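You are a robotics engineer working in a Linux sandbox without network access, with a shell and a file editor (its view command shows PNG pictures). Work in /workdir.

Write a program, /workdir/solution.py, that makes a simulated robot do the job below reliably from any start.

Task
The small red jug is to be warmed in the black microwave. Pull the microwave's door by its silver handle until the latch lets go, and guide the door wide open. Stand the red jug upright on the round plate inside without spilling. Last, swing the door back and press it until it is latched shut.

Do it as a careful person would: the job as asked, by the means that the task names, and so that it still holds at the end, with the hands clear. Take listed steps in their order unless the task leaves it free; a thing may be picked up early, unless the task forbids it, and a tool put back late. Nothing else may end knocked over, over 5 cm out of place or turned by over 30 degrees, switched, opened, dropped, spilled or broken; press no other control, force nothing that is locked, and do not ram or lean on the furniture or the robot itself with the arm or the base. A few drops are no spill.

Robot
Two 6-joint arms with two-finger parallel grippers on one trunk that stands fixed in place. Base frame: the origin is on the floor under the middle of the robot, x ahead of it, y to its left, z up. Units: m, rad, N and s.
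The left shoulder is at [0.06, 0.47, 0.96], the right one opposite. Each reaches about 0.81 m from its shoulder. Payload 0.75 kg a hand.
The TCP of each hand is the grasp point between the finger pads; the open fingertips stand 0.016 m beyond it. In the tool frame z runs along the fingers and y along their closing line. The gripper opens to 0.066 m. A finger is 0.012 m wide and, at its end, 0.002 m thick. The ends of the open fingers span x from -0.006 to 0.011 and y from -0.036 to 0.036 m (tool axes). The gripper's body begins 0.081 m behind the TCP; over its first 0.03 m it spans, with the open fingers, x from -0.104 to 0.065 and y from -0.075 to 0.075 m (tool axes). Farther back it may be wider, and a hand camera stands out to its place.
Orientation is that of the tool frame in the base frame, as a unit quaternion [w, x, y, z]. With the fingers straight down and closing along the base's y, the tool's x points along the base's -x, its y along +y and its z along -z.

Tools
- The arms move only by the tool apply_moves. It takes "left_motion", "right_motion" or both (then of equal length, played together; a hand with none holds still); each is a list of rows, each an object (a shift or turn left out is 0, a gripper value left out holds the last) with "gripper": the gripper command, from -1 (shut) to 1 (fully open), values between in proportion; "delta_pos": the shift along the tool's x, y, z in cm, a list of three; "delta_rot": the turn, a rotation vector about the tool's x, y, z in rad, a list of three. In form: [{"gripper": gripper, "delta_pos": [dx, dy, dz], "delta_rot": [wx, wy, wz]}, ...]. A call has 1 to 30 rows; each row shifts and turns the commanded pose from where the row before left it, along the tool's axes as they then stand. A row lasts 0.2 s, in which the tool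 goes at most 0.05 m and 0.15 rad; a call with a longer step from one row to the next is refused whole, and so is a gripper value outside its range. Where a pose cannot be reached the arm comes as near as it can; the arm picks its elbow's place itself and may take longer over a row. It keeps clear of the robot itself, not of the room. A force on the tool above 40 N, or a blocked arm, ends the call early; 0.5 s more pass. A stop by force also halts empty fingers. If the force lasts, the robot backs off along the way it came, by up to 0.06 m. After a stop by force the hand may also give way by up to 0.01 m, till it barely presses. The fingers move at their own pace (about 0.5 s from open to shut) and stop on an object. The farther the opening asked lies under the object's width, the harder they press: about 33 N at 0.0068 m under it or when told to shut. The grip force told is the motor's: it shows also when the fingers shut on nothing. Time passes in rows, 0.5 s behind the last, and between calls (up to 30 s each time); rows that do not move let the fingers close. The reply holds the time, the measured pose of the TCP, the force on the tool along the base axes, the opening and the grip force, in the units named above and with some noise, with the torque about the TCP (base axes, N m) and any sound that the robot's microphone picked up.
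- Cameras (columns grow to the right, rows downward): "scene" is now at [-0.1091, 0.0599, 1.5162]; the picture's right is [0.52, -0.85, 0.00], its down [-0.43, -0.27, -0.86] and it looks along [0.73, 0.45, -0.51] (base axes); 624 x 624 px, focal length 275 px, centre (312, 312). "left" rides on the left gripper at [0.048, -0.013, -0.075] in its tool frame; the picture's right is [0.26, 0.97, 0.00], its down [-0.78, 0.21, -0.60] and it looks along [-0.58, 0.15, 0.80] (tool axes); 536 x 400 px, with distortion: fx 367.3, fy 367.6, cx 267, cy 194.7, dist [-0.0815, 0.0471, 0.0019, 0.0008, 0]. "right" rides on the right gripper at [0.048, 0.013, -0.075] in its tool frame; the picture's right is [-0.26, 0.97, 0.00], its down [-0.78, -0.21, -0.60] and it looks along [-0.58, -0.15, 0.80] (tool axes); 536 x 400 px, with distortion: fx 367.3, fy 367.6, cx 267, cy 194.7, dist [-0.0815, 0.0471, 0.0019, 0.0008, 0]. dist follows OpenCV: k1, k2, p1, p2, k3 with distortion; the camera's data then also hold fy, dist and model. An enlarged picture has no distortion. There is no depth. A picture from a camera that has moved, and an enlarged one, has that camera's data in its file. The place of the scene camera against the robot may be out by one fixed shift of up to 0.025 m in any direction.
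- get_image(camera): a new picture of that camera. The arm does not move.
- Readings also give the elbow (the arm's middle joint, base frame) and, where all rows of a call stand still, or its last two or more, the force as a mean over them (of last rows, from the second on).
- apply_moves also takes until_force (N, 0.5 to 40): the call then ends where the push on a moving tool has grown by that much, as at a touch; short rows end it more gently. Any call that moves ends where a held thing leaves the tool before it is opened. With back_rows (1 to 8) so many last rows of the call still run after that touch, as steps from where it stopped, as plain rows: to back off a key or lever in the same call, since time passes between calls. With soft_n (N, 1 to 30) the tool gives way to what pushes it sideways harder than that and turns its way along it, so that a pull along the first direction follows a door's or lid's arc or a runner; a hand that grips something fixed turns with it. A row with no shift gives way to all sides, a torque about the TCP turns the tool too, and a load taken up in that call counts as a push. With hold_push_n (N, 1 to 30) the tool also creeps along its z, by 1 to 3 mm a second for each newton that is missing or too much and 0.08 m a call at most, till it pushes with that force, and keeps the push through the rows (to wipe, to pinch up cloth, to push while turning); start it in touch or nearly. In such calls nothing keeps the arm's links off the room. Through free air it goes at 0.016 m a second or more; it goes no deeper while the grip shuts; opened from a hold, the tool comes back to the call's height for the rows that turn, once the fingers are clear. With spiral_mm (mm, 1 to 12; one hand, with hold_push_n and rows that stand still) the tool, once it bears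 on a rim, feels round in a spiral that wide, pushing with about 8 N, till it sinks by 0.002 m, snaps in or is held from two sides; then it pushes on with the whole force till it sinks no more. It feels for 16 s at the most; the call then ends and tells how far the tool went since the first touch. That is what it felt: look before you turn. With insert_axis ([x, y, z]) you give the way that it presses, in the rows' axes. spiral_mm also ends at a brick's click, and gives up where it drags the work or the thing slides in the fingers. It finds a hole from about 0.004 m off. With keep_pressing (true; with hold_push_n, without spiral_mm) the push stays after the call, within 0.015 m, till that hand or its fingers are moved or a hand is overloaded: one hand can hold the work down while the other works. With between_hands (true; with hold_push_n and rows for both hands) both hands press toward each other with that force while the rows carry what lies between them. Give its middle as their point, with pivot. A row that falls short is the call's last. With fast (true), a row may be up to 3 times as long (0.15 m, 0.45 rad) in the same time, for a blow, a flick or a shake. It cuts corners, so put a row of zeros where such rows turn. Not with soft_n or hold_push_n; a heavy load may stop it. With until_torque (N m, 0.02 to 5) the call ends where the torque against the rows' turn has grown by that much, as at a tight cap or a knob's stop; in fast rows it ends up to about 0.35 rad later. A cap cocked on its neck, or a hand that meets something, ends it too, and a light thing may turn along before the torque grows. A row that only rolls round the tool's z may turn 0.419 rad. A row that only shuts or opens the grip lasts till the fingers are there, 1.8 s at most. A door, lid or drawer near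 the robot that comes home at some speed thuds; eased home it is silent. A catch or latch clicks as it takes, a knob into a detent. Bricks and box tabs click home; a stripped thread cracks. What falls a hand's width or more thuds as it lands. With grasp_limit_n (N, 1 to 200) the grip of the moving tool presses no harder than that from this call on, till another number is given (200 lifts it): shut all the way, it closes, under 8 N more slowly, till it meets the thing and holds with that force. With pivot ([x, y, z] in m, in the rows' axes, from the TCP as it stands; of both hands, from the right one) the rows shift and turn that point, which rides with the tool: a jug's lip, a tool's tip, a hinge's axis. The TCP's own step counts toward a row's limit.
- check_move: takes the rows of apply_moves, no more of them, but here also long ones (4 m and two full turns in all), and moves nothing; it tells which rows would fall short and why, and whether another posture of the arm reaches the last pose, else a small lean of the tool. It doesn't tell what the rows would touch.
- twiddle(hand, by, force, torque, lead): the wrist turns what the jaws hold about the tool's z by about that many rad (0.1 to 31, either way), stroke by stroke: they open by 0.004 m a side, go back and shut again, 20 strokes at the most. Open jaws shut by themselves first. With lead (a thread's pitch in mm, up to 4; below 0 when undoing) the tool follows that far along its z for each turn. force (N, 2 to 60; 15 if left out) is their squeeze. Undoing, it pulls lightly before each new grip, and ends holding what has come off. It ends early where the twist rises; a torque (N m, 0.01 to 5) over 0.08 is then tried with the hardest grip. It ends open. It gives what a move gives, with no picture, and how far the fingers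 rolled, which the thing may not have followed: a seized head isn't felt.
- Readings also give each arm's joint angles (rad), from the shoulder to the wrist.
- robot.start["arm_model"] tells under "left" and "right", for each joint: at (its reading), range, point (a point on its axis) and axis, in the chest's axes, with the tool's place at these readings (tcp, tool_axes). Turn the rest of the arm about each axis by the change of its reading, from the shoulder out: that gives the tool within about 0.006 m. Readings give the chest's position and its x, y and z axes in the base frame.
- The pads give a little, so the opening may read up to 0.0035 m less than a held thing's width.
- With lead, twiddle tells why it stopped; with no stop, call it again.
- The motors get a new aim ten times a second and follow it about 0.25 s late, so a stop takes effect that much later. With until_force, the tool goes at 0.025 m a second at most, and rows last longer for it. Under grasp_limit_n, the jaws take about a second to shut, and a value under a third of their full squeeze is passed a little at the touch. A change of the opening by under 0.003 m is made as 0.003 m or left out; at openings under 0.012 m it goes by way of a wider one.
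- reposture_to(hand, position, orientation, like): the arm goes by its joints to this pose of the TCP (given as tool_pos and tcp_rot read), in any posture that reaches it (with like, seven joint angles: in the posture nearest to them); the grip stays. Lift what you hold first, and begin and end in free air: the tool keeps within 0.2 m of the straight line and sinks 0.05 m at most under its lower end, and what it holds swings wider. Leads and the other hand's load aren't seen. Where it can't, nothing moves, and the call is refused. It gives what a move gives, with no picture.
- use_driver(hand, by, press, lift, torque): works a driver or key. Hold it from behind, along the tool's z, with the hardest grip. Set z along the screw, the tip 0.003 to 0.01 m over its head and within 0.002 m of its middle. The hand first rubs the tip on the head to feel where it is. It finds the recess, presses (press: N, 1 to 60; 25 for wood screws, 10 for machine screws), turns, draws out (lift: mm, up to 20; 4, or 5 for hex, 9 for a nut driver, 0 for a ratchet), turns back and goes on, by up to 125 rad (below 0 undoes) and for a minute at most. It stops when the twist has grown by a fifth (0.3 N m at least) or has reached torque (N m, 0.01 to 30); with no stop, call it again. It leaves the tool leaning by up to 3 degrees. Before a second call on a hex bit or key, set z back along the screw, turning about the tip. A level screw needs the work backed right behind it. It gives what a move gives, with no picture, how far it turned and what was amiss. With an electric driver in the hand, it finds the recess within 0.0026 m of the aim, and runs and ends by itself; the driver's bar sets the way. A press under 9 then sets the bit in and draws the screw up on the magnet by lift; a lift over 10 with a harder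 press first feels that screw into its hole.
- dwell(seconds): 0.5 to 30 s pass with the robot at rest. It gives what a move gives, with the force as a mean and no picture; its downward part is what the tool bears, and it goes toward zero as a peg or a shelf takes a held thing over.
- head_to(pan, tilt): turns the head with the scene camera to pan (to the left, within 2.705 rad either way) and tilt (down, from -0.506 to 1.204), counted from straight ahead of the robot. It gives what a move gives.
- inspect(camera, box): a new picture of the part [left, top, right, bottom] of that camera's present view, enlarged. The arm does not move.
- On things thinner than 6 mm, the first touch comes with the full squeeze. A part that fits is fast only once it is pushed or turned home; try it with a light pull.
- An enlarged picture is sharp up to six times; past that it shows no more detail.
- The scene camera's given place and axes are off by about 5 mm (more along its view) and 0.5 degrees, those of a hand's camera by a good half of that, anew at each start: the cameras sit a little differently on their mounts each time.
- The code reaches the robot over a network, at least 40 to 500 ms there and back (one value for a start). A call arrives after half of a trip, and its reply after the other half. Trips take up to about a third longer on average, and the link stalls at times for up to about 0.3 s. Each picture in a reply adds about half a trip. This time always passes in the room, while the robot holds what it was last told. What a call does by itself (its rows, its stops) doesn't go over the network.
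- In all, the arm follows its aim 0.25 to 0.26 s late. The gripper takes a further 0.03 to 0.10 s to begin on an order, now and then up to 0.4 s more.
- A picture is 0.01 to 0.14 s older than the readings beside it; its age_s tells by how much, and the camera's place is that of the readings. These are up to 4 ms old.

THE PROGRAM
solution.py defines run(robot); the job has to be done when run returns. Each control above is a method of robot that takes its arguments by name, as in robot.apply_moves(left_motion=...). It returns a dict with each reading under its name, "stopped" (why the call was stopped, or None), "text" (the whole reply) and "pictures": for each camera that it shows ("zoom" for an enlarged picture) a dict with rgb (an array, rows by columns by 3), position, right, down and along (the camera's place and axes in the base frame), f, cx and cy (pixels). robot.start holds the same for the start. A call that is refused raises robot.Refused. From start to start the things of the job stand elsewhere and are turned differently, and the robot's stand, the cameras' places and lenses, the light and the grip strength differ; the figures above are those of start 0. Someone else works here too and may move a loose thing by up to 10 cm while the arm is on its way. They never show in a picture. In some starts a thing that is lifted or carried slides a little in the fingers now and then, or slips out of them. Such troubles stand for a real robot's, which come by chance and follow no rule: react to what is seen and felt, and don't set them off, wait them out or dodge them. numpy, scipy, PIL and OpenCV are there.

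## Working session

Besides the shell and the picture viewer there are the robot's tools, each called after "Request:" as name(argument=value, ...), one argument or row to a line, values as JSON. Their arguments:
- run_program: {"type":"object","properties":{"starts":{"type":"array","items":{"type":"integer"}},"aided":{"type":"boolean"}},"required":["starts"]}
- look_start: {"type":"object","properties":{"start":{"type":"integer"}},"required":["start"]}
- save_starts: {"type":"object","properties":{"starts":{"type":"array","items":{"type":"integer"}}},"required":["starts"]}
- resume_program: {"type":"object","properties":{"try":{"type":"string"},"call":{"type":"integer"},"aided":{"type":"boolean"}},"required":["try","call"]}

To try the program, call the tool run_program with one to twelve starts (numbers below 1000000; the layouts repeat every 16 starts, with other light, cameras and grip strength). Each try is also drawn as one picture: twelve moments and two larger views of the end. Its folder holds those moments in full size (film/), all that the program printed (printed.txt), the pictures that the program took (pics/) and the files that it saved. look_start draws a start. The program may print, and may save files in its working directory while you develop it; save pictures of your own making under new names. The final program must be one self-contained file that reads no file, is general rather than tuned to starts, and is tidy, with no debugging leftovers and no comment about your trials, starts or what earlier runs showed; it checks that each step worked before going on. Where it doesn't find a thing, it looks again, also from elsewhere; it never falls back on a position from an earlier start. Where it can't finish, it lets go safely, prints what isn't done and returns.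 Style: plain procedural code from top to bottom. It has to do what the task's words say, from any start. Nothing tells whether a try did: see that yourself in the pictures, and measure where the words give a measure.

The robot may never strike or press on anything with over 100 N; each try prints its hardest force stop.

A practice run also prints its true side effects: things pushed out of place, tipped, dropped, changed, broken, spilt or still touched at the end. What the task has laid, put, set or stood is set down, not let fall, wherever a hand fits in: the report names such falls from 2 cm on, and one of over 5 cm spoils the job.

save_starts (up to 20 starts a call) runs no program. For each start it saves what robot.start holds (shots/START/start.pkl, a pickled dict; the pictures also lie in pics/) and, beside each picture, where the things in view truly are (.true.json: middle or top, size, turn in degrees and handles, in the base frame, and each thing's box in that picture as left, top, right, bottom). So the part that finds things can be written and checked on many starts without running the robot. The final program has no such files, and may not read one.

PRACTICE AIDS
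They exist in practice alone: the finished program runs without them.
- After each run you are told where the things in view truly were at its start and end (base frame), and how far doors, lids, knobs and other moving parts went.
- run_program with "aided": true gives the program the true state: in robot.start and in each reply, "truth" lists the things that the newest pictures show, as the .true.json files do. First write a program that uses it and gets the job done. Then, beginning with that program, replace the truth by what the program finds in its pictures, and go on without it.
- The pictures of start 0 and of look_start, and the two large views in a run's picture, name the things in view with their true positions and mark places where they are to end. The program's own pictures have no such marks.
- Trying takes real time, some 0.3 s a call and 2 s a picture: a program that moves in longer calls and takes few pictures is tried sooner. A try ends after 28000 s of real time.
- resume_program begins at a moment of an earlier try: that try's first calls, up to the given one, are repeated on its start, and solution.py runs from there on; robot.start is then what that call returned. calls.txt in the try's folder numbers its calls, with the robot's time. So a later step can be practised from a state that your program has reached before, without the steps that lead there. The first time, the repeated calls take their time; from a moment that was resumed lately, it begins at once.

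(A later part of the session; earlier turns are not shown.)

```bash
cd /workdir; cat dev/src/c_room.py dev/src/d_move.py
```

```text
# ---------------------------------------------------------------- the room

COUNTER_TOP, OVEN_TOP = 0.86, 1.15
PLATE = np.array([0.194, -0.195, 0.912])
FURNITURE = np.array([[[-0.06, -2.5, 0.0], [0.6, 0.06, COUNTER_TOP]],       # sideboard
                      [[0.028, -0.4, 0.8], [0.4, 0.0, PLATE[2]]],           # the oven's floor
                      [[0.028, -0.4, 1.127], [0.4, 0.0, OVEN_TOP]],         # roof
                      [[0.028, -0.025, 0.8], [0.4, 0.0, OVEN_TOP]],         # left wall
                      [[0.0, -0.489, 0.8], [0.4, -0.368, OVEN_TOP]],        # right wall
                      [[-0.02, -0.452, 0.995], [0.0, -0.41, 1.04]],         # dial
                      [[0.04, -0.95, 0.8], [0.4, -0.58, 1.12]],             # rice cooker
                      [[0.2, -2.5, 1.42], [0.6, 0.1, 2.0]]])                # shelves
DOOR = np.array([[[0.0, -0.374, 0.872], [0.028, 0.0, OVEN_TOP]],            # leaf
                 [[-0.045, -0.354, 0.915], [0.0, -0.34, 1.105]]])           # handle
NOWHERE = np.zeros((2, 3))
PLATFORM = np.array([[[-1.0, -0.75, 0.0], [0.21, 0.75, 0.83]]])             # in the base frame
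FOOT = np.array([[[-0.06, -0.06, -0.15], [0.06, 0.06, 0.08]]])              # round the shoulder
HAND_BALLS = np.array([[0.0, -0.06, -0.096, 0.023], [0.0, 0.0, -0.1, 0.032], [0.0, 0.06, -0.096, 0.023],
                       [0.046, -0.01, -0.082, 0.019], [0.046, 0.01, -0.082, 0.019],
                       [-0.077, 0.0, -0.112, 0.03], [-0.042, 0.0, -0.135, 0.022],
                       [0.0, 0.0, -0.15, 0.035], [0.0, 0.0, -0.2, 0.04]])
FINGER_BALLS = np.array([[0.002, 0.002, 0.01, 0.006], [0.0, 0.007, -0.012, 0.009],
                         [0.0, 0.012, -0.036, 0.014], [0.0, 0.016, -0.062, 0.018]])


def balls(q, opening):
    """Centres and radii of balls that cover the arm; those of the two fingers come first."""
    elbow, wrist, waist, _, tool = links(q, job.shoulder)
    upper_arm = 0.3 * waist @ about('y', q[1])[:, 2]
    finger = FINGER_BALLS + [0, opening / 2, 0, 0]
    hand = np.vstack([finger, finger * [1, -1, 1, 1], HAND_BALLS, job.load])
    share = np.linspace(0, 1, 7)[:, None]
    centres = np.vstack([wrist + (hand[:, :3] + HAND * Z) @ tool.T, elbow + share * (wrist - elbow),
                         job.shoulder + share[2:] * upper_arm])
    return centres, np.r_[hand[:, 3], 0.045, [0.035] * 6, [0.025] * 4, 0.04]


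def gap(points, boxes):
    beyond = np.maximum(boxes[:, 0] - points[:, None], points[:, None] - boxes[:, 1])
    return (np.linalg.norm(np.maximum(beyond, 0), axis=2) + np.minimum(beyond.max(2), 0)).min(1)


def clearance(q, opening=0.066, door=DOOR, angle=None):
    centres, radii = balls(q, opening)
    drawer = [[-0.09 - job.drawer, -0.45, 0.68], [0.0, -0.01, 0.815]]
    gaps = np.minimum.reduce([gap(centres, np.array([*FURNITURE, drawer, job.jug_box])),
                              gap(centres @ about('z', -(job.door if angle is None else angle)), door),
                              gap((centres - job.shoulder) @ job.base_axes + job.read_shoulder, PLATFORM)])
    own_foot = gap(centres[:-12] - job.shoulder, FOOT) - radii[:-12]
    return min((gaps - radii).min(), own_foot.min())


def route(goal):
    """The shortest of many joint paths to the goal that keeps clear of the room."""
    start, dice = job.q, np.random.default_rng(0)
    need = min(0.025, clearance(start) - 0.004, clearance(goal) - 0.004)
    weight = np.array([1.5, 1.5, 1.0, 0.3, 0.6, 0.2])

    def posture(like):
        return like * [1, 0, 0, 1, 0, 1] + dice.uniform([-0.4, -1.0, 0.7, 0, 0.3, 0], [0.4, 0.4, 2.4, 0, 2.0, 0])

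    ways = [[start, goal]] + [[start, posture((start + goal) / 2), goal] for _ in range(150)]
    ways += [[start, posture(start), posture(goal), goal] for _ in range(600)]
    for way in sorted(ways, key=lambda stops: np.linalg.norm(np.diff(stops, axis=0) * weight, axis=1).sum()):
        path = joint_ramp(*way)
        if all(clearance(q) > need for q in path[::9] + path):
            return path
    require(False, 'there is no free way for the arm')

# ---------------------------------------------------------------- moving

def read_pose(reply):
    w, x, y, z = reply[job.hand + '_tcp_rot']
    return np.array(reply[job.hand + '_tool_pos']), Rotation.from_quat([x, y, z, w]).as_matrix()


def read_joints():
    """The joint angles as the motors read them, sharpened by the steadier reading of the pose."""
    mirror = -1 if job.hand == 'left' else 1
    rough = np.delete(job.reply[job.hand + '_joint angles'], 2) * [mirror, 1, 1, mirror, 1, mirror]
    return joints_for(read_pose(job.reply), rough, job.read_shoulder, True)


def true_pose():
    return pose_of(read_joints() + job.offsets)


def width():
    return job.reply[job.hand + '_width']


def start_afresh():
    job.aim = read_pose(job.reply)
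    job.q = read_joints() + job.offsets
    job.slip = np.zeros(6)


def fix_command():
    """Rows go on from the commanded pose, which isn't told. Set it, so that it is known exactly."""
    start_afresh()
    pose = {'position': job.reply[job.hand + '_tool_pos'], 'orientation': job.reply[job.hand + '_tcp_rot']}
    job.reply = job.robot.reposture_to(hand=job.hand, like=job.reply[job.hand + '_joint angles'], **pose)


def send(rows, **options):
    """One call of the arm. False if it was cut short, after which the command is the measured pose."""
    job.reply = job.robot.apply_moves(**{job.hand + '_motion': rows}, **options)
    job.heard += ''.join(line for line in job.reply['text'].splitlines() if line.startswith('heard'))
    if job.reply['stopped'] or 'out of reach' in job.reply['text']:
        trace('cut', job.reply['stopped'], [l for l in job.reply['text'].splitlines() if 'reach' in l or 'stop' in l], len(rows), job.q, read_joints() + job.offsets)
        start_afresh()
        return False
    record()
    return True


def friction_lead(q):
    """How far the command has to lie from q for the joints to stand there, by how they last moved."""
    lever = distance(links(q, job.shoulder)[1])
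    friction = np.array([0.15, 0.44 + 1.5 * lever, 0.43, 0.2, 0.2, 0.2])
    sag = np.array([0, 3.2 * lever - 0.5, 0.3, 0, 0, 0])
    return (job.slip * friction - sag) * DEG + ((1 + job.slip) * job.trim[0] + (1 - job.slip) * job.trim[1]) / 2


def rows_along(path, pace):
    """The rows that take the command along a joint path, pace metres a row and finer at a straight wrist."""
    steps = []
    for before, q in zip(path, path[1:]):
        job.slip = np.clip(job.slip + (q - before) / 0.003, -1, 1)
        steps.append(q - job.offsets + friction_lead(q))
    poses = [pose_of(q, job.read_shoulder) for q in steps]
    rows, last = [], joints_for(job.aim, path[0] - job.offsets, job.read_shoulder, True)

    def size(k):
        turning = 0.05 if last[4] * steps[k][4] < 0.01 else 0.25
        return max(np.linalg.norm(poses[k][0] - job.aim[0]) / pace, np.abs(steps[k] - last)[:3].max() / turning,
                   np.linalg.norm(turn_between(job.aim[1], poses[k][1])) / min(0.14, 4 * pace),
                   np.abs(steps[k] - last)[3:].max() / 0.25)

    for k, (place, axes) in enumerate(poses):
        if k + 1 < len(poses) and size(k + 1) <= 1:
            continue
        count = int(size(k)) + 1
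        shift, turn = (place - job.aim[0]) / count, turn_between(job.aim[1], axes) / count
        for part in range(count):
            now = job.aim[1] @ Rotation.from_rotvec(part * turn).as_matrix()
            rows.append({'delta_pos': (100 * shift @ now).tolist(), 'delta_rot': turn.tolist()})
        job.aim, last = (place, axes), steps[k]
    return rows


def follow(path, pace=0.03, opening=None):
    """Drive along a joint path, taking it up again where the arm falls short. False if the arm was stopped."""
    for _ in range(3):
        rows, job.q = rows_along(path, pace), path[-1]
        if opening is not None:
            rows[0]['gripper'] = opening / 0.033 - 1
        if all(send(rows[k:k + 30]) for k in range(0, len(rows), 30)):
            return True
        if job.reply['stopped']:
            break
        ahead = min(np.abs(np.array(path) - job.q)[:, [0, 1, 2, 4]].sum(1).argmin() + 6, len(path) - 1)
        path = joint_ramp(job.q, path[ahead]) + path[ahead + 1:]
    return False


def settle(within=0.0015):
    """Trim the command until the hand stands where the last move meant it to. False if it is held up."""
    place, axes = pose_of(job.q)
    for attempt in range(5):
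        now, now_axes = true_pose()
        miss = max(np.linalg.norm(now - place), np.linalg.norm(turn_between(now_axes, axes)) / 6)
        if miss < within or attempt == 4:
            break
        error = job.q - read_joints() - job.offsets
        error += error[3] * max(1 - 2 * abs(job.q[4]), 0) * np.array([0, 0, 0, -1, 0, 1])
        shares = np.array([1 + job.slip, 1 - job.slip]) / 2
        job.trim = np.clip(job.trim + shares * np.clip(error, -0.012, 0.012), -0.025, 0.025)
        job.slip = np.where(np.abs(error) > 0.001, np.sign(error), job.slip)
        if not follow([job.q, job.q]):
            return False
    trace('settle', attempt, 1000 * miss, np.degrees(job.trim).round(2).tolist())
    return miss < 0.005


def travel(pose, opening=None):
    """Go to a pose through free air."""
    goal = solve(pose)
    require(goal is not None, 'a pose is out of reach')
    for _ in range(2):
        if follow(route(goal), 0.04, opening):
            return settle(0.004)
    require(False, 'the arm was stopped on its way')


def glide(*poses, pace=0.02, opening=None):
    """Go along straight lines through the poses. False if the arm was stopped."""
    path = joint_path(job.q, poses)
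    require(path is not None, "the arm can't follow a line")
    return follow(path, pace, opening)


def reach(*poses, **options):
    return glide(*poses, **options) and settle()


def touch_down(pose, above):
    """Lower the hand, from that far above the pose, till it follows no more. False if it meets nothing."""
    glide(moved(pose, above * Z), pace=0.01)
    for height in np.arange(above, -0.01, -0.003) - 0.003:
        before = true_pose()[0][2]
        glide(moved(pose, height * Z), pace=0.004)
        trace('down', 1000 * height, 1000 * (true_pose()[0] - pose[0]), job.reply[job.hand + '_ft_force'])
        if before - true_pose()[0][2] < 0.001 and true_pose()[0][2] - pose[0][2] > height + 0.002:
            return True
    return False


def hold(points, radii):
    """Count balls round these points as part of the hand."""
    place, axes = true_pose()
    job.load = np.c_[(np.reshape(points, (-1, 3)) - place) @ axes, radii]


def grip(opening):
    send([{'gripper': opening / 0.033 - 1}])
    return width()


def let_go(opening):
    """Stop pressing or pulling, and open the fingers. Gives the hand's pose."""
    job.q, job.slip = read_joints() + job.offsets, np.zeros(6)
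    follow([job.q, job.q])
    grip(opening)
    hold([], [])
    return pose_of(job.q)


def moved(pose, shift):
    return pose[0] + shift, pose[1]


def backed(pose, length):
    return moved(pose, -length * pose[1][:, 2])


def in_plane(place, pitch):
    """The pose at a place with the fingers pointing straight away from the shoulder."""
    return place, facing(bearing(place), pitch)


def plane_line(places, pitch):
    return [in_plane(place, pitch) for start, end in zip(places, places[1:])
            for place in np.linspace(start, end, int(np.linalg.norm(end - start) / 0.02) + 2)[1:]]
```

```bash
cd /workdir; cat dev/src/e_see.py dev/src/f_oven.py dev/src/g_door.py
```

```text
# ---------------------------------------------------------------- pictures

def project(cam, points):
    d = np.asarray(points, float) - cam['position']
    depth = np.maximum(d @ cam['along'], 1e-3)
    x, y = d @ cam['right'] / depth, d @ cam['down'] / depth
    if 'dist' in cam:
        k1, k2, p1, p2, _ = cam['dist']
        r2 = np.minimum(x * x + y * y, 2.0)
        gain = 1 + k1 * r2 + k2 * r2 * r2
        x, y = (x * gain + 2 * p1 * x * y + p2 * (r2 + 2 * x * x),
                y * gain + 2 * p2 * x * y + p1 * (r2 + 2 * y * y))
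    return np.stack([cam['cx'] + cam['f'] * x, cam['cy'] + cam.get('fy', cam['f']) * y], -1)


def point_at(cam, pixel, height):
    ray = cam['along'] + ((pixel[0] - cam['cx']) * cam['right'] + (pixel[1] - cam['cy']) * cam['down']) / cam['f']
    return cam['position'] + ray * (height - cam['position'][2]) / ray[2]


def carried(cam, shift, turn):
    axes = {key: turn @ cam[key] for key in ('right', 'down', 'along')}
    return {**cam, **axes, 'position': turn @ cam['position'] + shift}


def nudged(cam, change):
    turn = Rotation.from_rotvec(change[3:]).as_matrix()
    return carried(cam, cam['position'] - turn @ cam['position'] + change[:3], turn)


def relative(cam, pose):
    return carried(cam, -pose[0] @ pose[1], pose[1].T)


def frame_between(cam, same):
    """The shift and turn that carry a camera to where the other one is."""
    turn = sum(np.outer(same[key], cam[key]) for key in ('right', 'down', 'along'))
    return same['position'] - turn @ cam['position'], turn


def hand_picture():
    """A picture of the hand's camera, with the joint readings it was taken at and its true place."""
    cam = job.robot.get_image(camera=job.hand)['pictures'][job.hand]
    q = joints_for(frame_between(job.mount, cam), read_joints(), job.read_shoulder, True)
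    return {**cam, 'q': q, **carried(job.lens, *pose_of(q + job.offsets)), 'rgb': cam['rgb']}


def scene_zoom(cam, point, half):
    """The scene camera's enlarged picture round a point, which is given in cam's frame."""
    u, v = np.clip(project(cam, point), half, np.array(cam['rgb'].shape[1::-1]) - half).astype(int).tolist()
    return job.robot.inspect(camera='scene', box=[u - half, v - half, u + half, v + half])['pictures']['zoom']


def oven_zoom(point, half):
    return carried(scene_zoom(job.scene, point, half), *job.scene_frame)


def flat_view(cam, centre, across, down, half_size):
    """The picture of a plane, one pixel for each step across and down. Also, what of it is in view."""
    a, b = np.meshgrid(*(np.arange(-half, half + 1) for half in half_size))
    pixels = (project(cam, centre + a[..., None] * across + b[..., None] * down) - 0.5).astype(np.float32)
    inside = np.all((pixels > 0) & (pixels < np.array(cam['rgb'].shape[1::-1]) - 1), axis=2)
    return cv2.remap(cam['rgb'], pixels, None, cv2.INTER_LINEAR, None, cv2.BORDER_REPLICATE), inside


def peak(score):
    """The best score, and its place from the middle to a fraction of a pixel."""
    row, col = np.unravel_index(np.argmax(score), score.shape)
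    if not (0 < row < score.shape[0] - 1 and 0 < col < score.shape[1] - 1):
        return -1.0, np.zeros(2)
    near = np.array([score[row, col - 1:col + 2], score[row - 1:row + 2, col]])
    fraction = 0.5 * (near[:, 0] - near[:, 2]) / np.minimum(near @ [1, -2, 1], -1e-9)
    return score[row, col], fraction + [col - score.shape[1] // 2, row - score.shape[0] // 2]


def edge_directions(picture):
    smooth = cv2.GaussianBlur(picture.astype(np.float32), (0, 0), 1.0)
    gx, gy = (np.atleast_3d(cv2.Sobel(smooth, -1, *order)) / 8 for order in ((1, 0), (0, 1)))
    strength = (gx * gx + gy * gy).mean(2, keepdims=True)
    return np.dstack([(gx * gx - gy * gy).mean(2), (2 * gx * gy).mean(2)]) / (strength + 4)


def find_outline(cam, outline, centre, across, down, reach, turns=(0.0,)):
    """Where a line drawing (in mm, along across and down) fits the edges best: score, place, turn."""
    half = np.abs(outline).max(0).astype(int) * 2 + 4
    stencil = np.zeros((*(2 * half[::-1] + 1), 2), np.float32)
    for start, end in zip(2 * outline + half, 2 * outline[1:] + half):
        angle = 2 * np.arctan2(*(end - start)[::-1])
        cv2.line(stencil, np.rint(start).astype(int), np.rint(end).astype(int), (-np.cos(angle), -np.sin(angle)))
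    length = np.linalg.norm(stencil, axis=2).sum()
    stencil, found = cv2.GaussianBlur(stencil, (0, 0), 1.0), []
    for turn in turns:
        steps = 0.0005 * about('z', -turn)[:2, :2] @ [across, down]
        picture, inside = flat_view(cam, centre, *steps, half + 2 * np.array(reach))
        score, at = peak(cv2.matchTemplate(edge_directions(picture) * inside[..., None], stencil, cv2.TM_CCORR))
        found.append((score / length, centre + at @ steps, turn))
    return max(found, key=lambda fit: fit[0])


# ---------------------------------------------------------------- where the oven and the hand truly are

MARKS = {'clock': np.array([0, -0.4297, 1.1091]), 'time': np.array([0, -0.4312, 1.0684]),
         'keys': np.array([0, -0.4308, 0.9302]), 'logo': np.array([0, -0.1794, 0.8972])}
# Places of the TCP with yaw, pitch and roll in degrees, from which the hand's camera sees the lettering.
VIEWS = [(-0.23, -0.43, 1.02, 5, 35, 0), (-0.28, -0.36, 1.04, -10, 45, 0), (-0.16, -0.18, 1.08, -50, 60, 0),
         (-0.14, -0.54, 0.97, 40, 30, 0), (-0.2, -0.54, 1.21, 15, 25, -80), (-0.16, -0.35, 1.04, -30, 45, 0),
         (-0.14, -0.44, 1.1, 5, 60, 0), (-0.14, -0.35, 0.93, -40, 10, 0), (-0.2, -0.34, 1.13, 5, 70, 40),
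         (-0.24, -0.16, 1.04, 10, 15, 80), (-0.23, -0.44, 0.98, 35, 30, 40), (-0.12, -0.44, 1.06, 45, 30, 40),
         (-0.23, -0.33, 0.93, -45, 25, -40)]
# How far off the six joints, the shoulder's place and the camera's mount are likely to be.
LIKELY = np.r_[np.radians([3, 0.4, 0.5, 2, 1.5, 1.5]), 0.015, 0.015, 0.002, [0.004] * 3, [0.005] * 3]


def lettering(name):
    """The look of a mark on the oven's front, a pixel to the millimetre."""
    half_w, half_h = {'clock': (36, 15), 'time': (18, 10), 'keys': (38, 9), 'logo': (40, 11)}[name]
    x, y = np.meshgrid(np.arange(-half_w, half_w + 1.0), np.arange(-half_h, half_h + 1.0))

    def bar(at, w, h):
        return np.clip(w + 0.5 - abs(x - at), 0, 1) * np.clip(h + 0.5 - abs(y), 0, 1)

    zeros = sum((np.hypot((x - at) / 7.5, y / 11) < 1) * (np.hypot((x - at) / 3, y / 7.5) > 1) for at in (-22, 7, 23))
    ink = {'clock': zeros + bar(-7.5, 2, 8) * (abs(y) > 2), 'time': bar(0, 9.5, 3),
           'keys': bar(-22, 6.5, 2) + bar(22, 9, 2.5), 'logo': bar(0, 32, 4)}[name]
    return cv2.GaussianBlur(ink.astype(np.float32), (0, 0), 1.2)


def find_mark(cam, name, reach):
    """The pixel at which a mark shows, or None."""
    ink = lettering(name)
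    half = np.array(ink.shape[::-1]) // 2
    picture, _ = flat_view(cam, MARKS[name], -0.001 * Y, -0.001 * Z, half + reach)
    white = cv2.GaussianBlur(picture.min(2).astype(np.float32), (0, 0), 1.2)
    grain = np.random.default_rng(0).normal(0, 2, white.shape).astype(np.float32)
    score, at = peak(cv2.matchTemplate(white + grain, ink, cv2.TM_CCOEFF_NORMED))
    place = MARKS[name] - 0.001 * np.array([0, *at])
    whole = flat_view(cam, place, -0.001 * Y, -0.001 * Z, half - 3)[1].all()
    return project(cam, place) if whole and score > (0.85 if name == 'logo' else 0.75) else None


def mark_misses(cam, seen):
    places = np.array([MARKS[name] for name in seen])
    grain = np.hypot(0.0005 * cam['f'] / np.linalg.norm(places - cam['position'], axis=1), 0.4)
    return ((project(cam, places) - list(seen.values())) / grain[:, None]).ravel()


def find_marks(cam, likely):
    """The marks that a picture shows, the camera's place as they tell it, and how badly they agree."""
    fitted, seen, cost = cam, {}, np.inf
    for name, reach in (('clock', 70), ('time', 7), ('keys', 25), ('logo', 35), *((name, 4) for name in MARKS)):
        seen[name] = find_mark(fitted, name, reach)
        if seen[name] is None:
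            del seen[name]
        if 'clock' not in seen:
            return {}, cam, np.inf
        fit = least_squares(lambda x: np.r_[mark_misses(nudged(cam, x * likely), seen), x], np.zeros(6))
        fitted, cost = nudged(cam, fit.x * likely), fit.cost
    return seen, fitted, cost


def spot_oven(scene):
    """The shift and turn from the scene camera's given frame to the oven's, found by its lit clock."""
    red, green, blue = cv2.split(scene['rgb'].astype(np.float32))
    dark_round = cv2.blur((scene['rgb'].max(2) < 110).astype(np.float32), (31, 31))
    glow = cv2.GaussianBlur(np.maximum(np.minimum(green, blue) - red, 0) * (blue > 150), (0, 0), 4) * dark_round ** 2
    for _ in range(3):
        pixel = cv2.minMaxLoc(glow)[3]
        cv2.circle(glow, pixel, 30, 0, -1)
        clock = point_at(scene, pixel, MARKS['clock'][2])
        zoom, fits = scene_zoom(scene, clock - 0.08 * Z, 125), []
        for yaw in np.arctan2(clock[1], clock[0]) + np.arange(-50, 51, 10) * DEG:
            cam = carried(zoom, MARKS['clock'] - about('z', -yaw) @ clock, about('z', -yaw))
            seen, fitted, cost = find_marks(cam, np.array([0.1, 0.1, 0.012, 0.008, 0.008, 0.15]))
            if len(seen) >= 3 and 'logo' in seen and cost < 25:
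                fits.append((cost - 25 * len(seen), frame_between(zoom, fitted)))
        if fits:
            return min(fits, key=lambda fit: fit[0])[1]
    return None


def take_arm(hand):
    job.hand = hand
    job.read_shoulder = np.array([0.06, 0.47 if hand == 'left' else -0.47, 0.96])
    job.shoulder, job.offsets, job.trim = job.read_shoulder, np.zeros(6), np.zeros((2, 6))
    job.lens = job.mount = relative({**job.robot.start['pictures'][hand], 'rgb': None}, read_pose(job.robot.start))
    start_afresh()


def find_oven():
    """Fold both arms out of the view, find the oven and take the arm that is nearer to it."""
    for hand, waist in (('left', 1.2), ('right', -1.2)):
        take_arm(hand)
        folded = np.array([waist, -0.4, 1.3, 0, 1.9, 0])
        follow(joint_ramp(job.q, np.r_[job.q[0], folded[1:]], folded), 0.04, 0.066)
    pan, tilt = job.reply['head pan, tilt']
    for turn, nod in ((0, 0), (0.25, 0.1), (-0.25, 0.1), (0.9, 0), (-0.9, 0)):
        job.robot.head_to(pan=pan + turn, tilt=tilt + nod)
        scene = job.robot.get_image(camera='scene')['pictures']['scene']
        job.scene_frame = spot_oven(scene)
        if job.scene_frame is not None:
            break
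    require(job.scene_frame is not None, "the microwave wasn't found")
    shift, turn = job.scene_frame
    job.scene = carried(scene, shift, turn)
    take_arm('left' if (MARKS['logo'] - shift) @ turn[:, 1] > 0 else 'right')
    job.offsets[0] = np.arctan2(turn[1, 0], turn[0, 0])
    job.base_axes = about('z', job.offsets[0])
    job.shoulder = np.r_[(turn @ job.read_shoulder + shift)[:2], job.read_shoulder[2]]
    fix_command()


def find_fingertips(cam):
    """Pairs of the open fingers' tips, in the tool's axes, and the pixels at which they show."""
    cam, tips = {**job.mount, 'rgb': cam['rgb']}, []
    for side in (-1, 1):
        tip = np.array([0.0025, 0.033 * side, FINGERTIP])
        slant = abs(tip[1] - cam['position'][1]) / 0.065
        score, place, _ = find_outline(cam, np.array([[11, -2], [0.5, -5], [0, 5], [9 * slant, 14]]),
                                       tip, side * Y, -X, (10, 10))
        if score > 0.6:
            tips.append((tip, project(cam, place)))
    return tips


def calibrate():
    """Fit the errors of the joints and of the hand's camera to its views of the fingers and the oven."""
    first, views, tips, errors = np.r_[job.offsets, job.shoulder, np.zeros(6)], [], [], np.zeros(15)

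    def misses(errors):
        offsets, shoulder, change = np.split(first + errors * LIKELY, [6, 9])
        lens = nudged(job.mount, change)
        return np.concatenate([mark_misses(carried(lens, *pose_of(q + offsets, shoulder)), seen) for q, seen in views]
                              + [(project(lens, tip) - pixel) / 1.2 for tip, pixel in tips] + [errors])

    for *place, yaw, pitch, roll in VIEWS:
        pose = np.array(place), facing(yaw * DEG, pitch * DEG, roll * DEG)
        q = solve(pose)
        if len(views) == 6 or q is None or abs(q[4]) < 0.35 or abs(q[3]) > 1.25 or clearance(q) < 0.04:
            continue
        follow(route(q), 0.04)
        cam = hand_picture()
        seen, _, cost = find_marks(cam, np.array([0.015] * 3 + [0.04] * 3))
        trace('view', place, list(seen), cost, cam=cam, seen=seen)
        if len(seen) < 2 or cost > 15:
            continue
        views.append((cam['q'], seen))
        errors = adopt(first, least_squares(misses, errors).x)
    require(len(views) >= 3, "the hand's camera didn't see the microwave's front")
    for yaw, pitch in ((0, 20), (-20, 15), (20, 25)):
        yaw = bearing([0.3, -0.3]) + yaw * DEG
        place = job.shoulder + 0.45 * heading(yaw) + 0.36 * Z
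        travel((place, facing(yaw, pitch * DEG)))
        cam = hand_picture()
        tips += find_fingertips(cam)
        trace('tips', len(tips), cam=cam)
        if len({tip[1] for tip, _ in tips}) == 2:
            break
    fit = least_squares(misses, errors, loss='soft_l1', f_scale=2)
    adopt(first, fit.x)
    trace('calibrated', fit.cost, np.degrees(fit.x[:6] * LIKELY[:6]), job.shoulder, fit.x[9:] * LIKELY[9:], fit.fun.round(1))
    require(len(tips) >= 2 and fit.cost < 100, "the pictures of the hand's camera don't agree")


def adopt(first, errors):
    offsets, job.shoulder, change = np.split(first + errors * LIKELY, [6, 9])
    job.q, job.offsets, job.lens = job.q + offsets - job.offsets, offsets, nudged(job.mount, change)
    return errors


# ---------------------------------------------------------------- the door

HANDLE = np.array([-0.038, -0.347, 1.04])


def handle_pose(angle, swing=None):
    """The hand on the handle. It may roll round the bar, from one slant to the door to another."""
    wide, pitch, first, last = swing or job.swing
    return about('z', -angle) @ HANDLE, facing(first + (last - first) * angle / wide - angle, pitch)


def door_arc(start, end):
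    return [handle_pose(angle) for angle in np.linspace(start, end, int(abs(end - start) / (3 * DEG)) + 2)]


def swing_is_free(swing):
    q = solve(backed(handle_pose(0, swing), 0.05))
    for angle in np.linspace(0, swing[0], 13):
        path = None if q is None else joint_path(q, [handle_pose(angle, swing)])
        if path is None or abs(path[-1][4]) < 0.3 or clearance(path[-1], 0.012, DOOR[:1], angle) < 0.003:
            return False
        q = path[-1]
    return joint_path(q, [backed(handle_pose(swing[0], swing), 0.05)]) is not None


def plan_swing():
    slants = sorted(((first, last) for first in range(-30, 41, 10) for last in range(first, 101, 10)),
                    key=lambda pair: abs(pair[0] - 20) + abs(pair[1] - 40))
    for wide in (92, 86, 80):
        for pitch in (45, 30, 15):
            for first, last in slants:
                swing = tuple(np.radians([wide, pitch, first, last]))
                if swing_is_free(swing):
                    return swing
    require(False, "the arm can't follow the door")


def holds_handle():
    return 0.007 < width() < 0.02


def take_handle():
    pose = handle_pose(job.door)
    travel(backed(pose, 0.05), 0.045)
    caught = settle(0.003) and reach(pose, pace=0.012) and grip(0.0) and holds_handle()
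    trace('handle', job.door / DEG, width(), true_pose()[0] - pose[0])
    return caught


def leave_handle():
    if holds_handle():
        job.door = max(door_angle(), 0.0)
    glide(backed(let_go(0.035), 0.055), pace=0.012)


def door_angle():
    place = true_pose()[0]
    return wrap(np.arctan2(HANDLE[1], HANDLE[0]) - np.arctan2(place[1], place[0]))


def open_door():
    """Pull the handle till the latch lets go, more briskly where it is stiff, and guide the door open."""
    job.swing = plan_swing()
    trace('swing', np.degrees(job.swing))
    for pace in (0.005, 0.01, 0.015, 0.015):
        if take_handle():
            if job.door < 3 * DEG:
                glide(*door_arc(job.door, 10 * DEG), pace=pace)
                trace('pulled', door_angle() / DEG, width(), job.heard, job.reply[job.hand + '_ft_force'])
            if holds_handle() and door_angle() > 3 * DEG:
                glide(*door_arc(max(door_angle(), 10 * DEG), job.swing[0]), pace=0.018)
            trace('swung', door_angle() / DEG, width(), job.heard, job.reply[job.hand + '_ft_force'], true_pose()[0] - handle_pose(door_angle())[0])
        leave_handle()
        if job.door > job.swing[0] - 5 * DEG:
            return
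    require(False, "the door didn't open")


def shut_door():
    """Swing the door back and press it till its latch clicks, with a run-up where it is stiff."""
    for pace, depths in ((0.004, np.arange(0, 0.03, 0.004)), (0.01, [0.02]), (0.015, [0.03])):
        job.heard = ''
        if take_handle():
            glide(*door_arc(job.door, 7 * DEG), pace=0.018)
            for depth in depths:
                arc = door_arc(7 * DEG, 0) if depth == depths[0] else []
                free = glide(*arc, moved(handle_pose(0), depth * X), pace=pace)
                trace('press', depth, door_angle() / DEG, width(), job.heard, job.reply[job.hand + '_ft_force'])
                if 'click' in job.heard or not free:
                    break
        leave_handle()
        if 'click' in job.heard and job.door < 2 * DEG:
            return
    require(False, "the door didn't latch")
```

```bash
cd /workdir; cat dev/src/h_findjug.py dev/src/i_carry.py dev/src/j_drawer.py
```

```text
# ---------------------------------------------------------------- seeing the jug

JUG_RADIUS, JUG_HEIGHT = 0.026, 0.065
# The middle line of its handle: how far out from the jug's axis, and how high.
JUG_HANDLE = np.array([[0.025, 0.056], [0.049, 0.056], [0.057, 0.052], [0.06, 0.044], [0.06, 0.032],
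                       [0.057, 0.024], [0.049, 0.0205], [0.025, 0.0205]])


def jug_edges():
    """Points of the red body's outline with outward normals, along a view, across it and up."""
    edges = [[0, side * np.interp(z, [0, 0.025], [0.0235, JUG_RADIUS]), z, 0, side, 0]
             for side in (-1, 1) for z in np.linspace(0.004, 0.05, 12)]
    for angle in np.linspace(-1, 1, 7):
        edges.append([*(-0.0235 * heading(angle)), 0, 0, -1])
        edges.append([*(-JUG_RADIUS * heading(angle) + 0.062 * Z), 0, 0, 1])
    return np.hsplit(np.array(edges), 2)


def redness(picture):
    red, green, _ = cv2.split(picture.astype(np.float32))
    return np.clip((red - green) / (red + green + 40) / 0.25, 0, 1)


def view_axes(cam, feet):
    ray = (feet - cam['position']) * [1, 1, 0]
    far = np.linalg.norm(ray, axis=-1, keepdims=True)
    across = np.cross(Z, ray / far) / np.sqrt(1 - np.minimum(JUG_RADIUS / far, 0.8) ** 2)
    return np.stack([ray / far, across, np.broadcast_to(Z, ray.shape)], -2)


def fit_jug(cam, guess, reach):
    """The middle of the jug's foot, within reach of the guess and at its height; None if it isn't there."""
    points, normals = jug_edges()
    layers = np.dstack([redness(cam['rgb']), cam['rgb'].astype(np.float32) / 255])
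    scale = cam['f'] / np.linalg.norm(guess - cam['position'])
    for step in (0.005, 0.002, 0.0006)[reach < 0.02:]:
        shifts = np.mgrid[-3 * reach:3 * reach:2 * step, -reach:reach:step, 0:1].reshape(3, -1).T
        feet = guess + shifts[np.hypot(*shifts.T[:2]) < max(reach, 0.02)] @ view_axes(cam, guess)
        smooth = cv2.GaussianBlur(layers, (0, 0), max(0.6 * step * scale, 0.8))
        pixels = np.array([project(cam, feet[:, None] + (points + side * step * normals) @ view_axes(cam, feet)) - 0.5
                           for side in (-1, 1)], np.float32)
        inner, outer = (cv2.remap(smooth, spots, None, cv2.INTER_LINEAR) for spots in pixels)
        shown = np.all((pixels > 0) & (pixels < np.array(smooth.shape[1::-1]) - 1), axis=(0, 3))
        weight = shown / np.maximum(shown.sum(1, keepdims=True), len(points) / 2)
        score = ((inner - outer)[..., 0] * weight).sum(1)
        if step == 0.002 and score.max() < 0.25:
            return None
        if step < 0.005:
            score = 0.3 * score + (np.sqrt(np.linalg.norm((inner - outer)[..., 1:], axis=2)) * weight).sum(1)
        guess, reach = feet[score.argmax()], 3 * step
    return guess


def handle_scores(cam, foot, yaws):
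    """For each yaw, how much red beside the body the handle would explain."""
    along, across, _ = view_axes(cam, foot)
    middle, far = foot + 0.035 * Z, (foot - cam['position']) @ along
    picture, inside = flat_view(cam, middle, 0.0005 * across, -0.0005 * Z, (160, 110))

    def drawn(points):
        rays = points - cam['position']
        flat = cam['position'] + rays * far / (rays @ along)[:, None] - middle
        return np.rint(np.c_[flat @ across, -flat[:, 2]] / 0.0005 + [160, 110]).astype(np.int32)

    gain = (redness(picture) - 0.45) * inside
    body = [foot + (JUG_RADIUS + 0.0015) * heading(a) + z * Z for a in np.arange(24) * 15 * DEG for z in (0, 0.067)]
    cv2.fillConvexPoly(gain, cv2.convexHull(drawn(np.array(body))), 0)
    scores = []
    for yaw in yaws:
        line = drawn(foot + JUG_HANDLE @ [heading(yaw), Z])
        thickness = int(19 * far / (far + 0.05 * heading(yaw) @ along))
        scores.append(gain[cv2.polylines(np.zeros(gain.shape, np.uint8), [line], False, 1, thickness) > 0].sum())
    return np.array(scores) / 1000


def in_sight(foot):
    """Whether the arm keeps out of the scene camera's view of a jug that stands there."""
    centres, radii = balls(job.q, 0.066)
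    ray, offsets = foot + 0.03 * Z - job.scene['position'], centres - job.scene['position']
    share = offsets @ ray / (ray @ ray)
    return np.all(np.linalg.norm(offsets - np.outer(share, ray), axis=1) > radii + 0.045 * share)


def find_jug():
    """The scene camera's picture of the oven's top, and the foot of the jug on it."""
    middle = np.array([0.17, -0.26, OVEN_TOP])
    half = int(0.32 * job.scene['f'] / np.linalg.norm(middle - job.scene['position']))
    outward = 1 if job.hand == 'left' else -1
    for aside in (0.0, 0.3, 0.7, -0.7):
        if aside:
            travel(in_plane(job.shoulder + 0.3 * heading(bearing(middle) + outward * aside) + 0.32 * Z, 24 * DEG))
        cam = oven_zoom(middle + 0.03 * Z, half)
        foot = fit_jug(cam, middle, 0.27)
        trace('jug', foot, foot is not None and in_sight(foot), cam=cam)
        if foot is not None and in_sight(foot):
            job.jug_box = [foot - [0.07, 0.07, 0.0], foot + [0.07, 0.07, JUG_HEIGHT]]
            return cam, foot
    require(False, "the jug wasn't found")


def jug_ahead(foot, leeway):
    """The hand's picture, and the foot set right to the side by it; None if the jug isn't within the leeway."""
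    cam = hand_picture()
    seen, (along, across, _) = fit_jug(cam, foot, leeway), view_axes(cam, foot)
    far = (foot - cam['position']) @ along
    trace('ahead', None if seen is None else view_axes(cam, foot) @ (seen - foot), cam=cam, foot=foot)
    if seen is None or abs((seen - foot) @ across) > leeway or abs((seen - foot) @ along) > leeway + 0.06 * far:
        return cam, None
    return cam, foot + (seen - foot) @ across * across


def look_at_jug():
    """The jug's foot and the yaw of its handle, as both cameras see them."""
    for _ in range(4):
        scene, foot = find_jug()
        back = max(0.15, distance(foot) - 0.6)
        travel(in_plane(foot - back * heading(bearing(foot)) + 0.09 * Z, 28 * DEG), 0.066)
        cam, seen = jug_ahead(foot, 0.012)
        if seen is not None:
            yaws = np.arange(0, 360, 3) * DEG
            return seen, yaws[(handle_scores(scene, foot, yaws) + handle_scores(cam, seen, yaws)).argmax()]
    require(False, "the jug wasn't seen by both cameras")


# ---------------------------------------------------------------- carrying the jug

# How high on the jug to grip, the pitch, and the angles of its handle to the fingers that this allows.
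# Between 45 and 105 degrees one finger passes through the handle.
GRASPS = ((0.04, 21, ((0, 105), (157, 180))), (0.047, 15, ((0, 45), (157, 180))))


def lifted(pose):
    return moved(backed(pose, 0.008), 0.01 * Z)


def plan_grasp(foot, yaw):
    """The height on the jug, the pitch and the pose of the best grasp; None if the jug is too far."""
    found = []
    for height, pitch, spans in GRASPS:
        for turn in np.arange(-45, 46, 3):
            angle = abs(wrap(yaw - bearing(foot) - turn * DEG)) / DEG
            pose = foot + height * Z, facing(bearing(foot) + turn * DEG, pitch * DEG)
            q = solve(lifted(pose))
            path = None if q is None else joint_path(q, [pose, backed(pose, 0.1)])
            if path is None or not any(low <= angle <= high for low, high in spans):
                continue
            if abs(turn) <= 3 or min(q[4] for q in path) > 0.25:
                hindrance = np.interp(angle, [20, 45, 105, 157, 175], [0, 15, 90, 35, 10])
                found.append((hindrance + 0.7 * abs(turn) + 21 - pitch, height, pitch * DEG, pose))
    return min(found, key=lambda grasp: grasp[0])[1:] if found else None


def holds_jug():
    return 0.044 < width() < 0.056


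def take_jug(foot, yaw, height, pitch, pose):
    """Grip the jug and lift it a little. False, with the hand open and clear, if that failed."""
    travel(backed(pose, 0.1), 0.066)
    if jug_ahead(foot, 0.008)[1] is None:
        return False
    reach(backed(pose, 0.045), pace=0.015)
    if jug_ahead(foot, 0.008)[1] is not None and glide(pose, pace=0.008):
        settle()
        trace('at jug', true_pose()[0] - pose[0], cam=hand_picture())
        grip(0.0)
        if holds_jug() and glide(lifted(pose), pace=0.004) and holds_jug():
            hold([foot + 0.055 * Z, foot + 0.045 * heading(yaw) + 0.055 * Z], [0.03, 0.022])
            job.jug_box = NOWHERE
            trace('lifted', width(), true_pose()[0] - pose[0], cam=hand_picture())
            return True
        trace('missed', width(), true_pose()[0] - pose[0], cam=hand_picture())
        glide(pose, pace=0.004)
    grip(0.066)
    glide(backed(pose, 0.1), pace=0.01)
    return False


def plan_carry(height, pitch):
    """A spot on the plate, the way from above the oven to its mouth, and the way in from there."""
    start = pose_of(job.q)[0]
    high, low = OVEN_TOP + height + 0.035, PLATE[2] + height + 0.016
    drawn = start - 0.06 * heading(bearing(start))
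    shifts = np.mgrid[-0.06:0.001:0.02, -0.06:0.061:0.02, 0:1].reshape(3, -1).T
    for shift in sorted(shifts, key=np.linalg.norm):
        spot = PLATE + shift
        inner = spot - 0.09 * heading(bearing(spot))
        for side in PLATE[1] + np.array([0, 0.03, -0.03, 0.06, -0.06]):
            mouth = np.array([-0.075, side, low])
            way = [np.r_[drawn[:2], high], np.r_[mouth[:2], high], mouth, np.r_[inner[:2], low], np.r_[spot[:2], low]]
            to_mouth = [in_plane(way[0], pitch)] + plane_line(way[:3], pitch)
            way_in = plane_line(way[2:], pitch)
            path = joint_path(job.q, to_mouth + way_in)
            if path is not None and all(clearance(q, 0.052) > 0.009 for q in path[:10:-3]):
                return spot, to_mouth, way_in
    require(False, 'the arm has no free way to the plate')


def put_jug_in(height, pitch):
    spot, to_mouth, way_in = plan_carry(height, pitch)
    trace('carry', spot, to_mouth[-1][0])
    require(glide(*to_mouth, pace=0.015) and holds_jug(), 'the jug was lost on its way')
    settle(0.003)
    trace('mouth', width(), true_pose()[0] - to_mouth[-1][0], cam=hand_picture())
    require(glide(*way_in, pace=0.012) and holds_jug(), 'the jug was stopped in the oven')
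    trace('inside', width(), true_pose()[0] - way_in[-1][0], cam=hand_picture())
    pose = in_plane(spot + height * Z, pitch)
    require(touch_down(pose, 0.012), "the jug didn't meet the plate")
    rest = let_go(0.066)
    trace('released', true_pose()[0] - pose[0])
    glide(backed(rest, 0.04), in_plane(spot - 0.09 * heading(bearing(spot)) + (height + 0.016) * Z, pitch), pace=0.012)
    _, seen = jug_ahead(np.r_[rest[0][:2], PLATE[2]], 0.018)
    glide(*[pose for pose in way_in[::-1] if distance(pose[0]) < distance(spot) - 0.095], to_mouth[-1])
    require(seen is not None, "the jug isn't seen standing on the plate")


# ---------------------------------------------------------------- the cutlery drawer

SHUT_PULL, DRAWER_OUT = np.array([-0.084, -0.233, 0.744]), 0.235


def find_pull():
    """The middle of the brass pull of the drawer under the oven."""
    guess = SHUT_PULL - job.drawer * X
    bar = np.pad(np.full((15, 121), 1 / (15 * 121), np.float32), 10)
    for aside in (0.0, -0.8, 0.25):
        if aside:
            travel(in_plane(job.shoulder + 0.35 * heading(bearing(guess) + aside) + 0.35 * Z, 20 * DEG))
        picture, _ = flat_view(oven_zoom(guess, 70), guess, -0.001 * Y, -0.001 * X, (130, 90))
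        red, _, blue = cv2.split(picture.astype(np.float32))
        brass = np.clip(4 * (red - blue) / (red + blue + 20), 0, 1)
        score, at = peak(cv2.matchTemplate(brass, bar, cv2.TM_CCOEFF))
        trace('pull', score, at, picture=picture)
        if score > 0.3:
            return guess - 0.001 * np.array([at[1], at[0], 0])
    require(False, "the drawer's pull wasn't found")


def pull_pose(pull, out):
    """The hand on the pull, one finger behind it; it stands steeper the nearer the drawer comes."""
    place, axes = in_plane(np.r_[SHUT_PULL[0] - out, pull[1:]], (40 + 175 * out) * DEG)
    closing = np.cross(axes[:, 2], Y)
    closing /= -np.sign(closing @ axes[:, 0]) * np.linalg.norm(closing)
    return place, np.c_[np.cross(closing, axes[:, 2]), closing, axes[:, 2]]


def slide_drawer(out):
    """Take the drawer by its pull, ease it to that far out and let go."""
    for _ in range(3):
        pull = find_pull()
        job.drawer = SHUT_PULL[0] - pull[0]
        if abs(job.drawer - out) < (0.015 if out else 0.007):
            return
        pose = pull_pose(pull, job.drawer)
        travel(backed(pose, 0.14), 0.034)
        if reach(backed(pose, 0.03)) and reach(pose, pace=0.008) and 0.004 < grip(0.0) < 0.016:
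            trace('on pull', width(), true_pose()[0] - pose[0])
            glide(*[pull_pose(pull, stop) for stop in np.linspace(job.drawer, out, 13)[1:-1]])
            for beyond in np.arange(0.004, 0.021, 0.004):
                before = true_pose()[0][0]
                free = glide(pull_pose(pull, out + (beyond if out else -beyond)), pace=0.005)
                job.drawer = SHUT_PULL[0] - true_pose()[0][0]
                trace('slid', beyond, job.drawer, width(), job.reply[job.hand + '_ft_force'], job.heard)
                if not free or (job.drawer > out - 0.004 if out else true_pose()[0][0] - before < 0.0012):
                    break
        glide(backed(let_go(0.03), 0.14), pace=0.015)
    require(False, "the drawer didn't slide")
```

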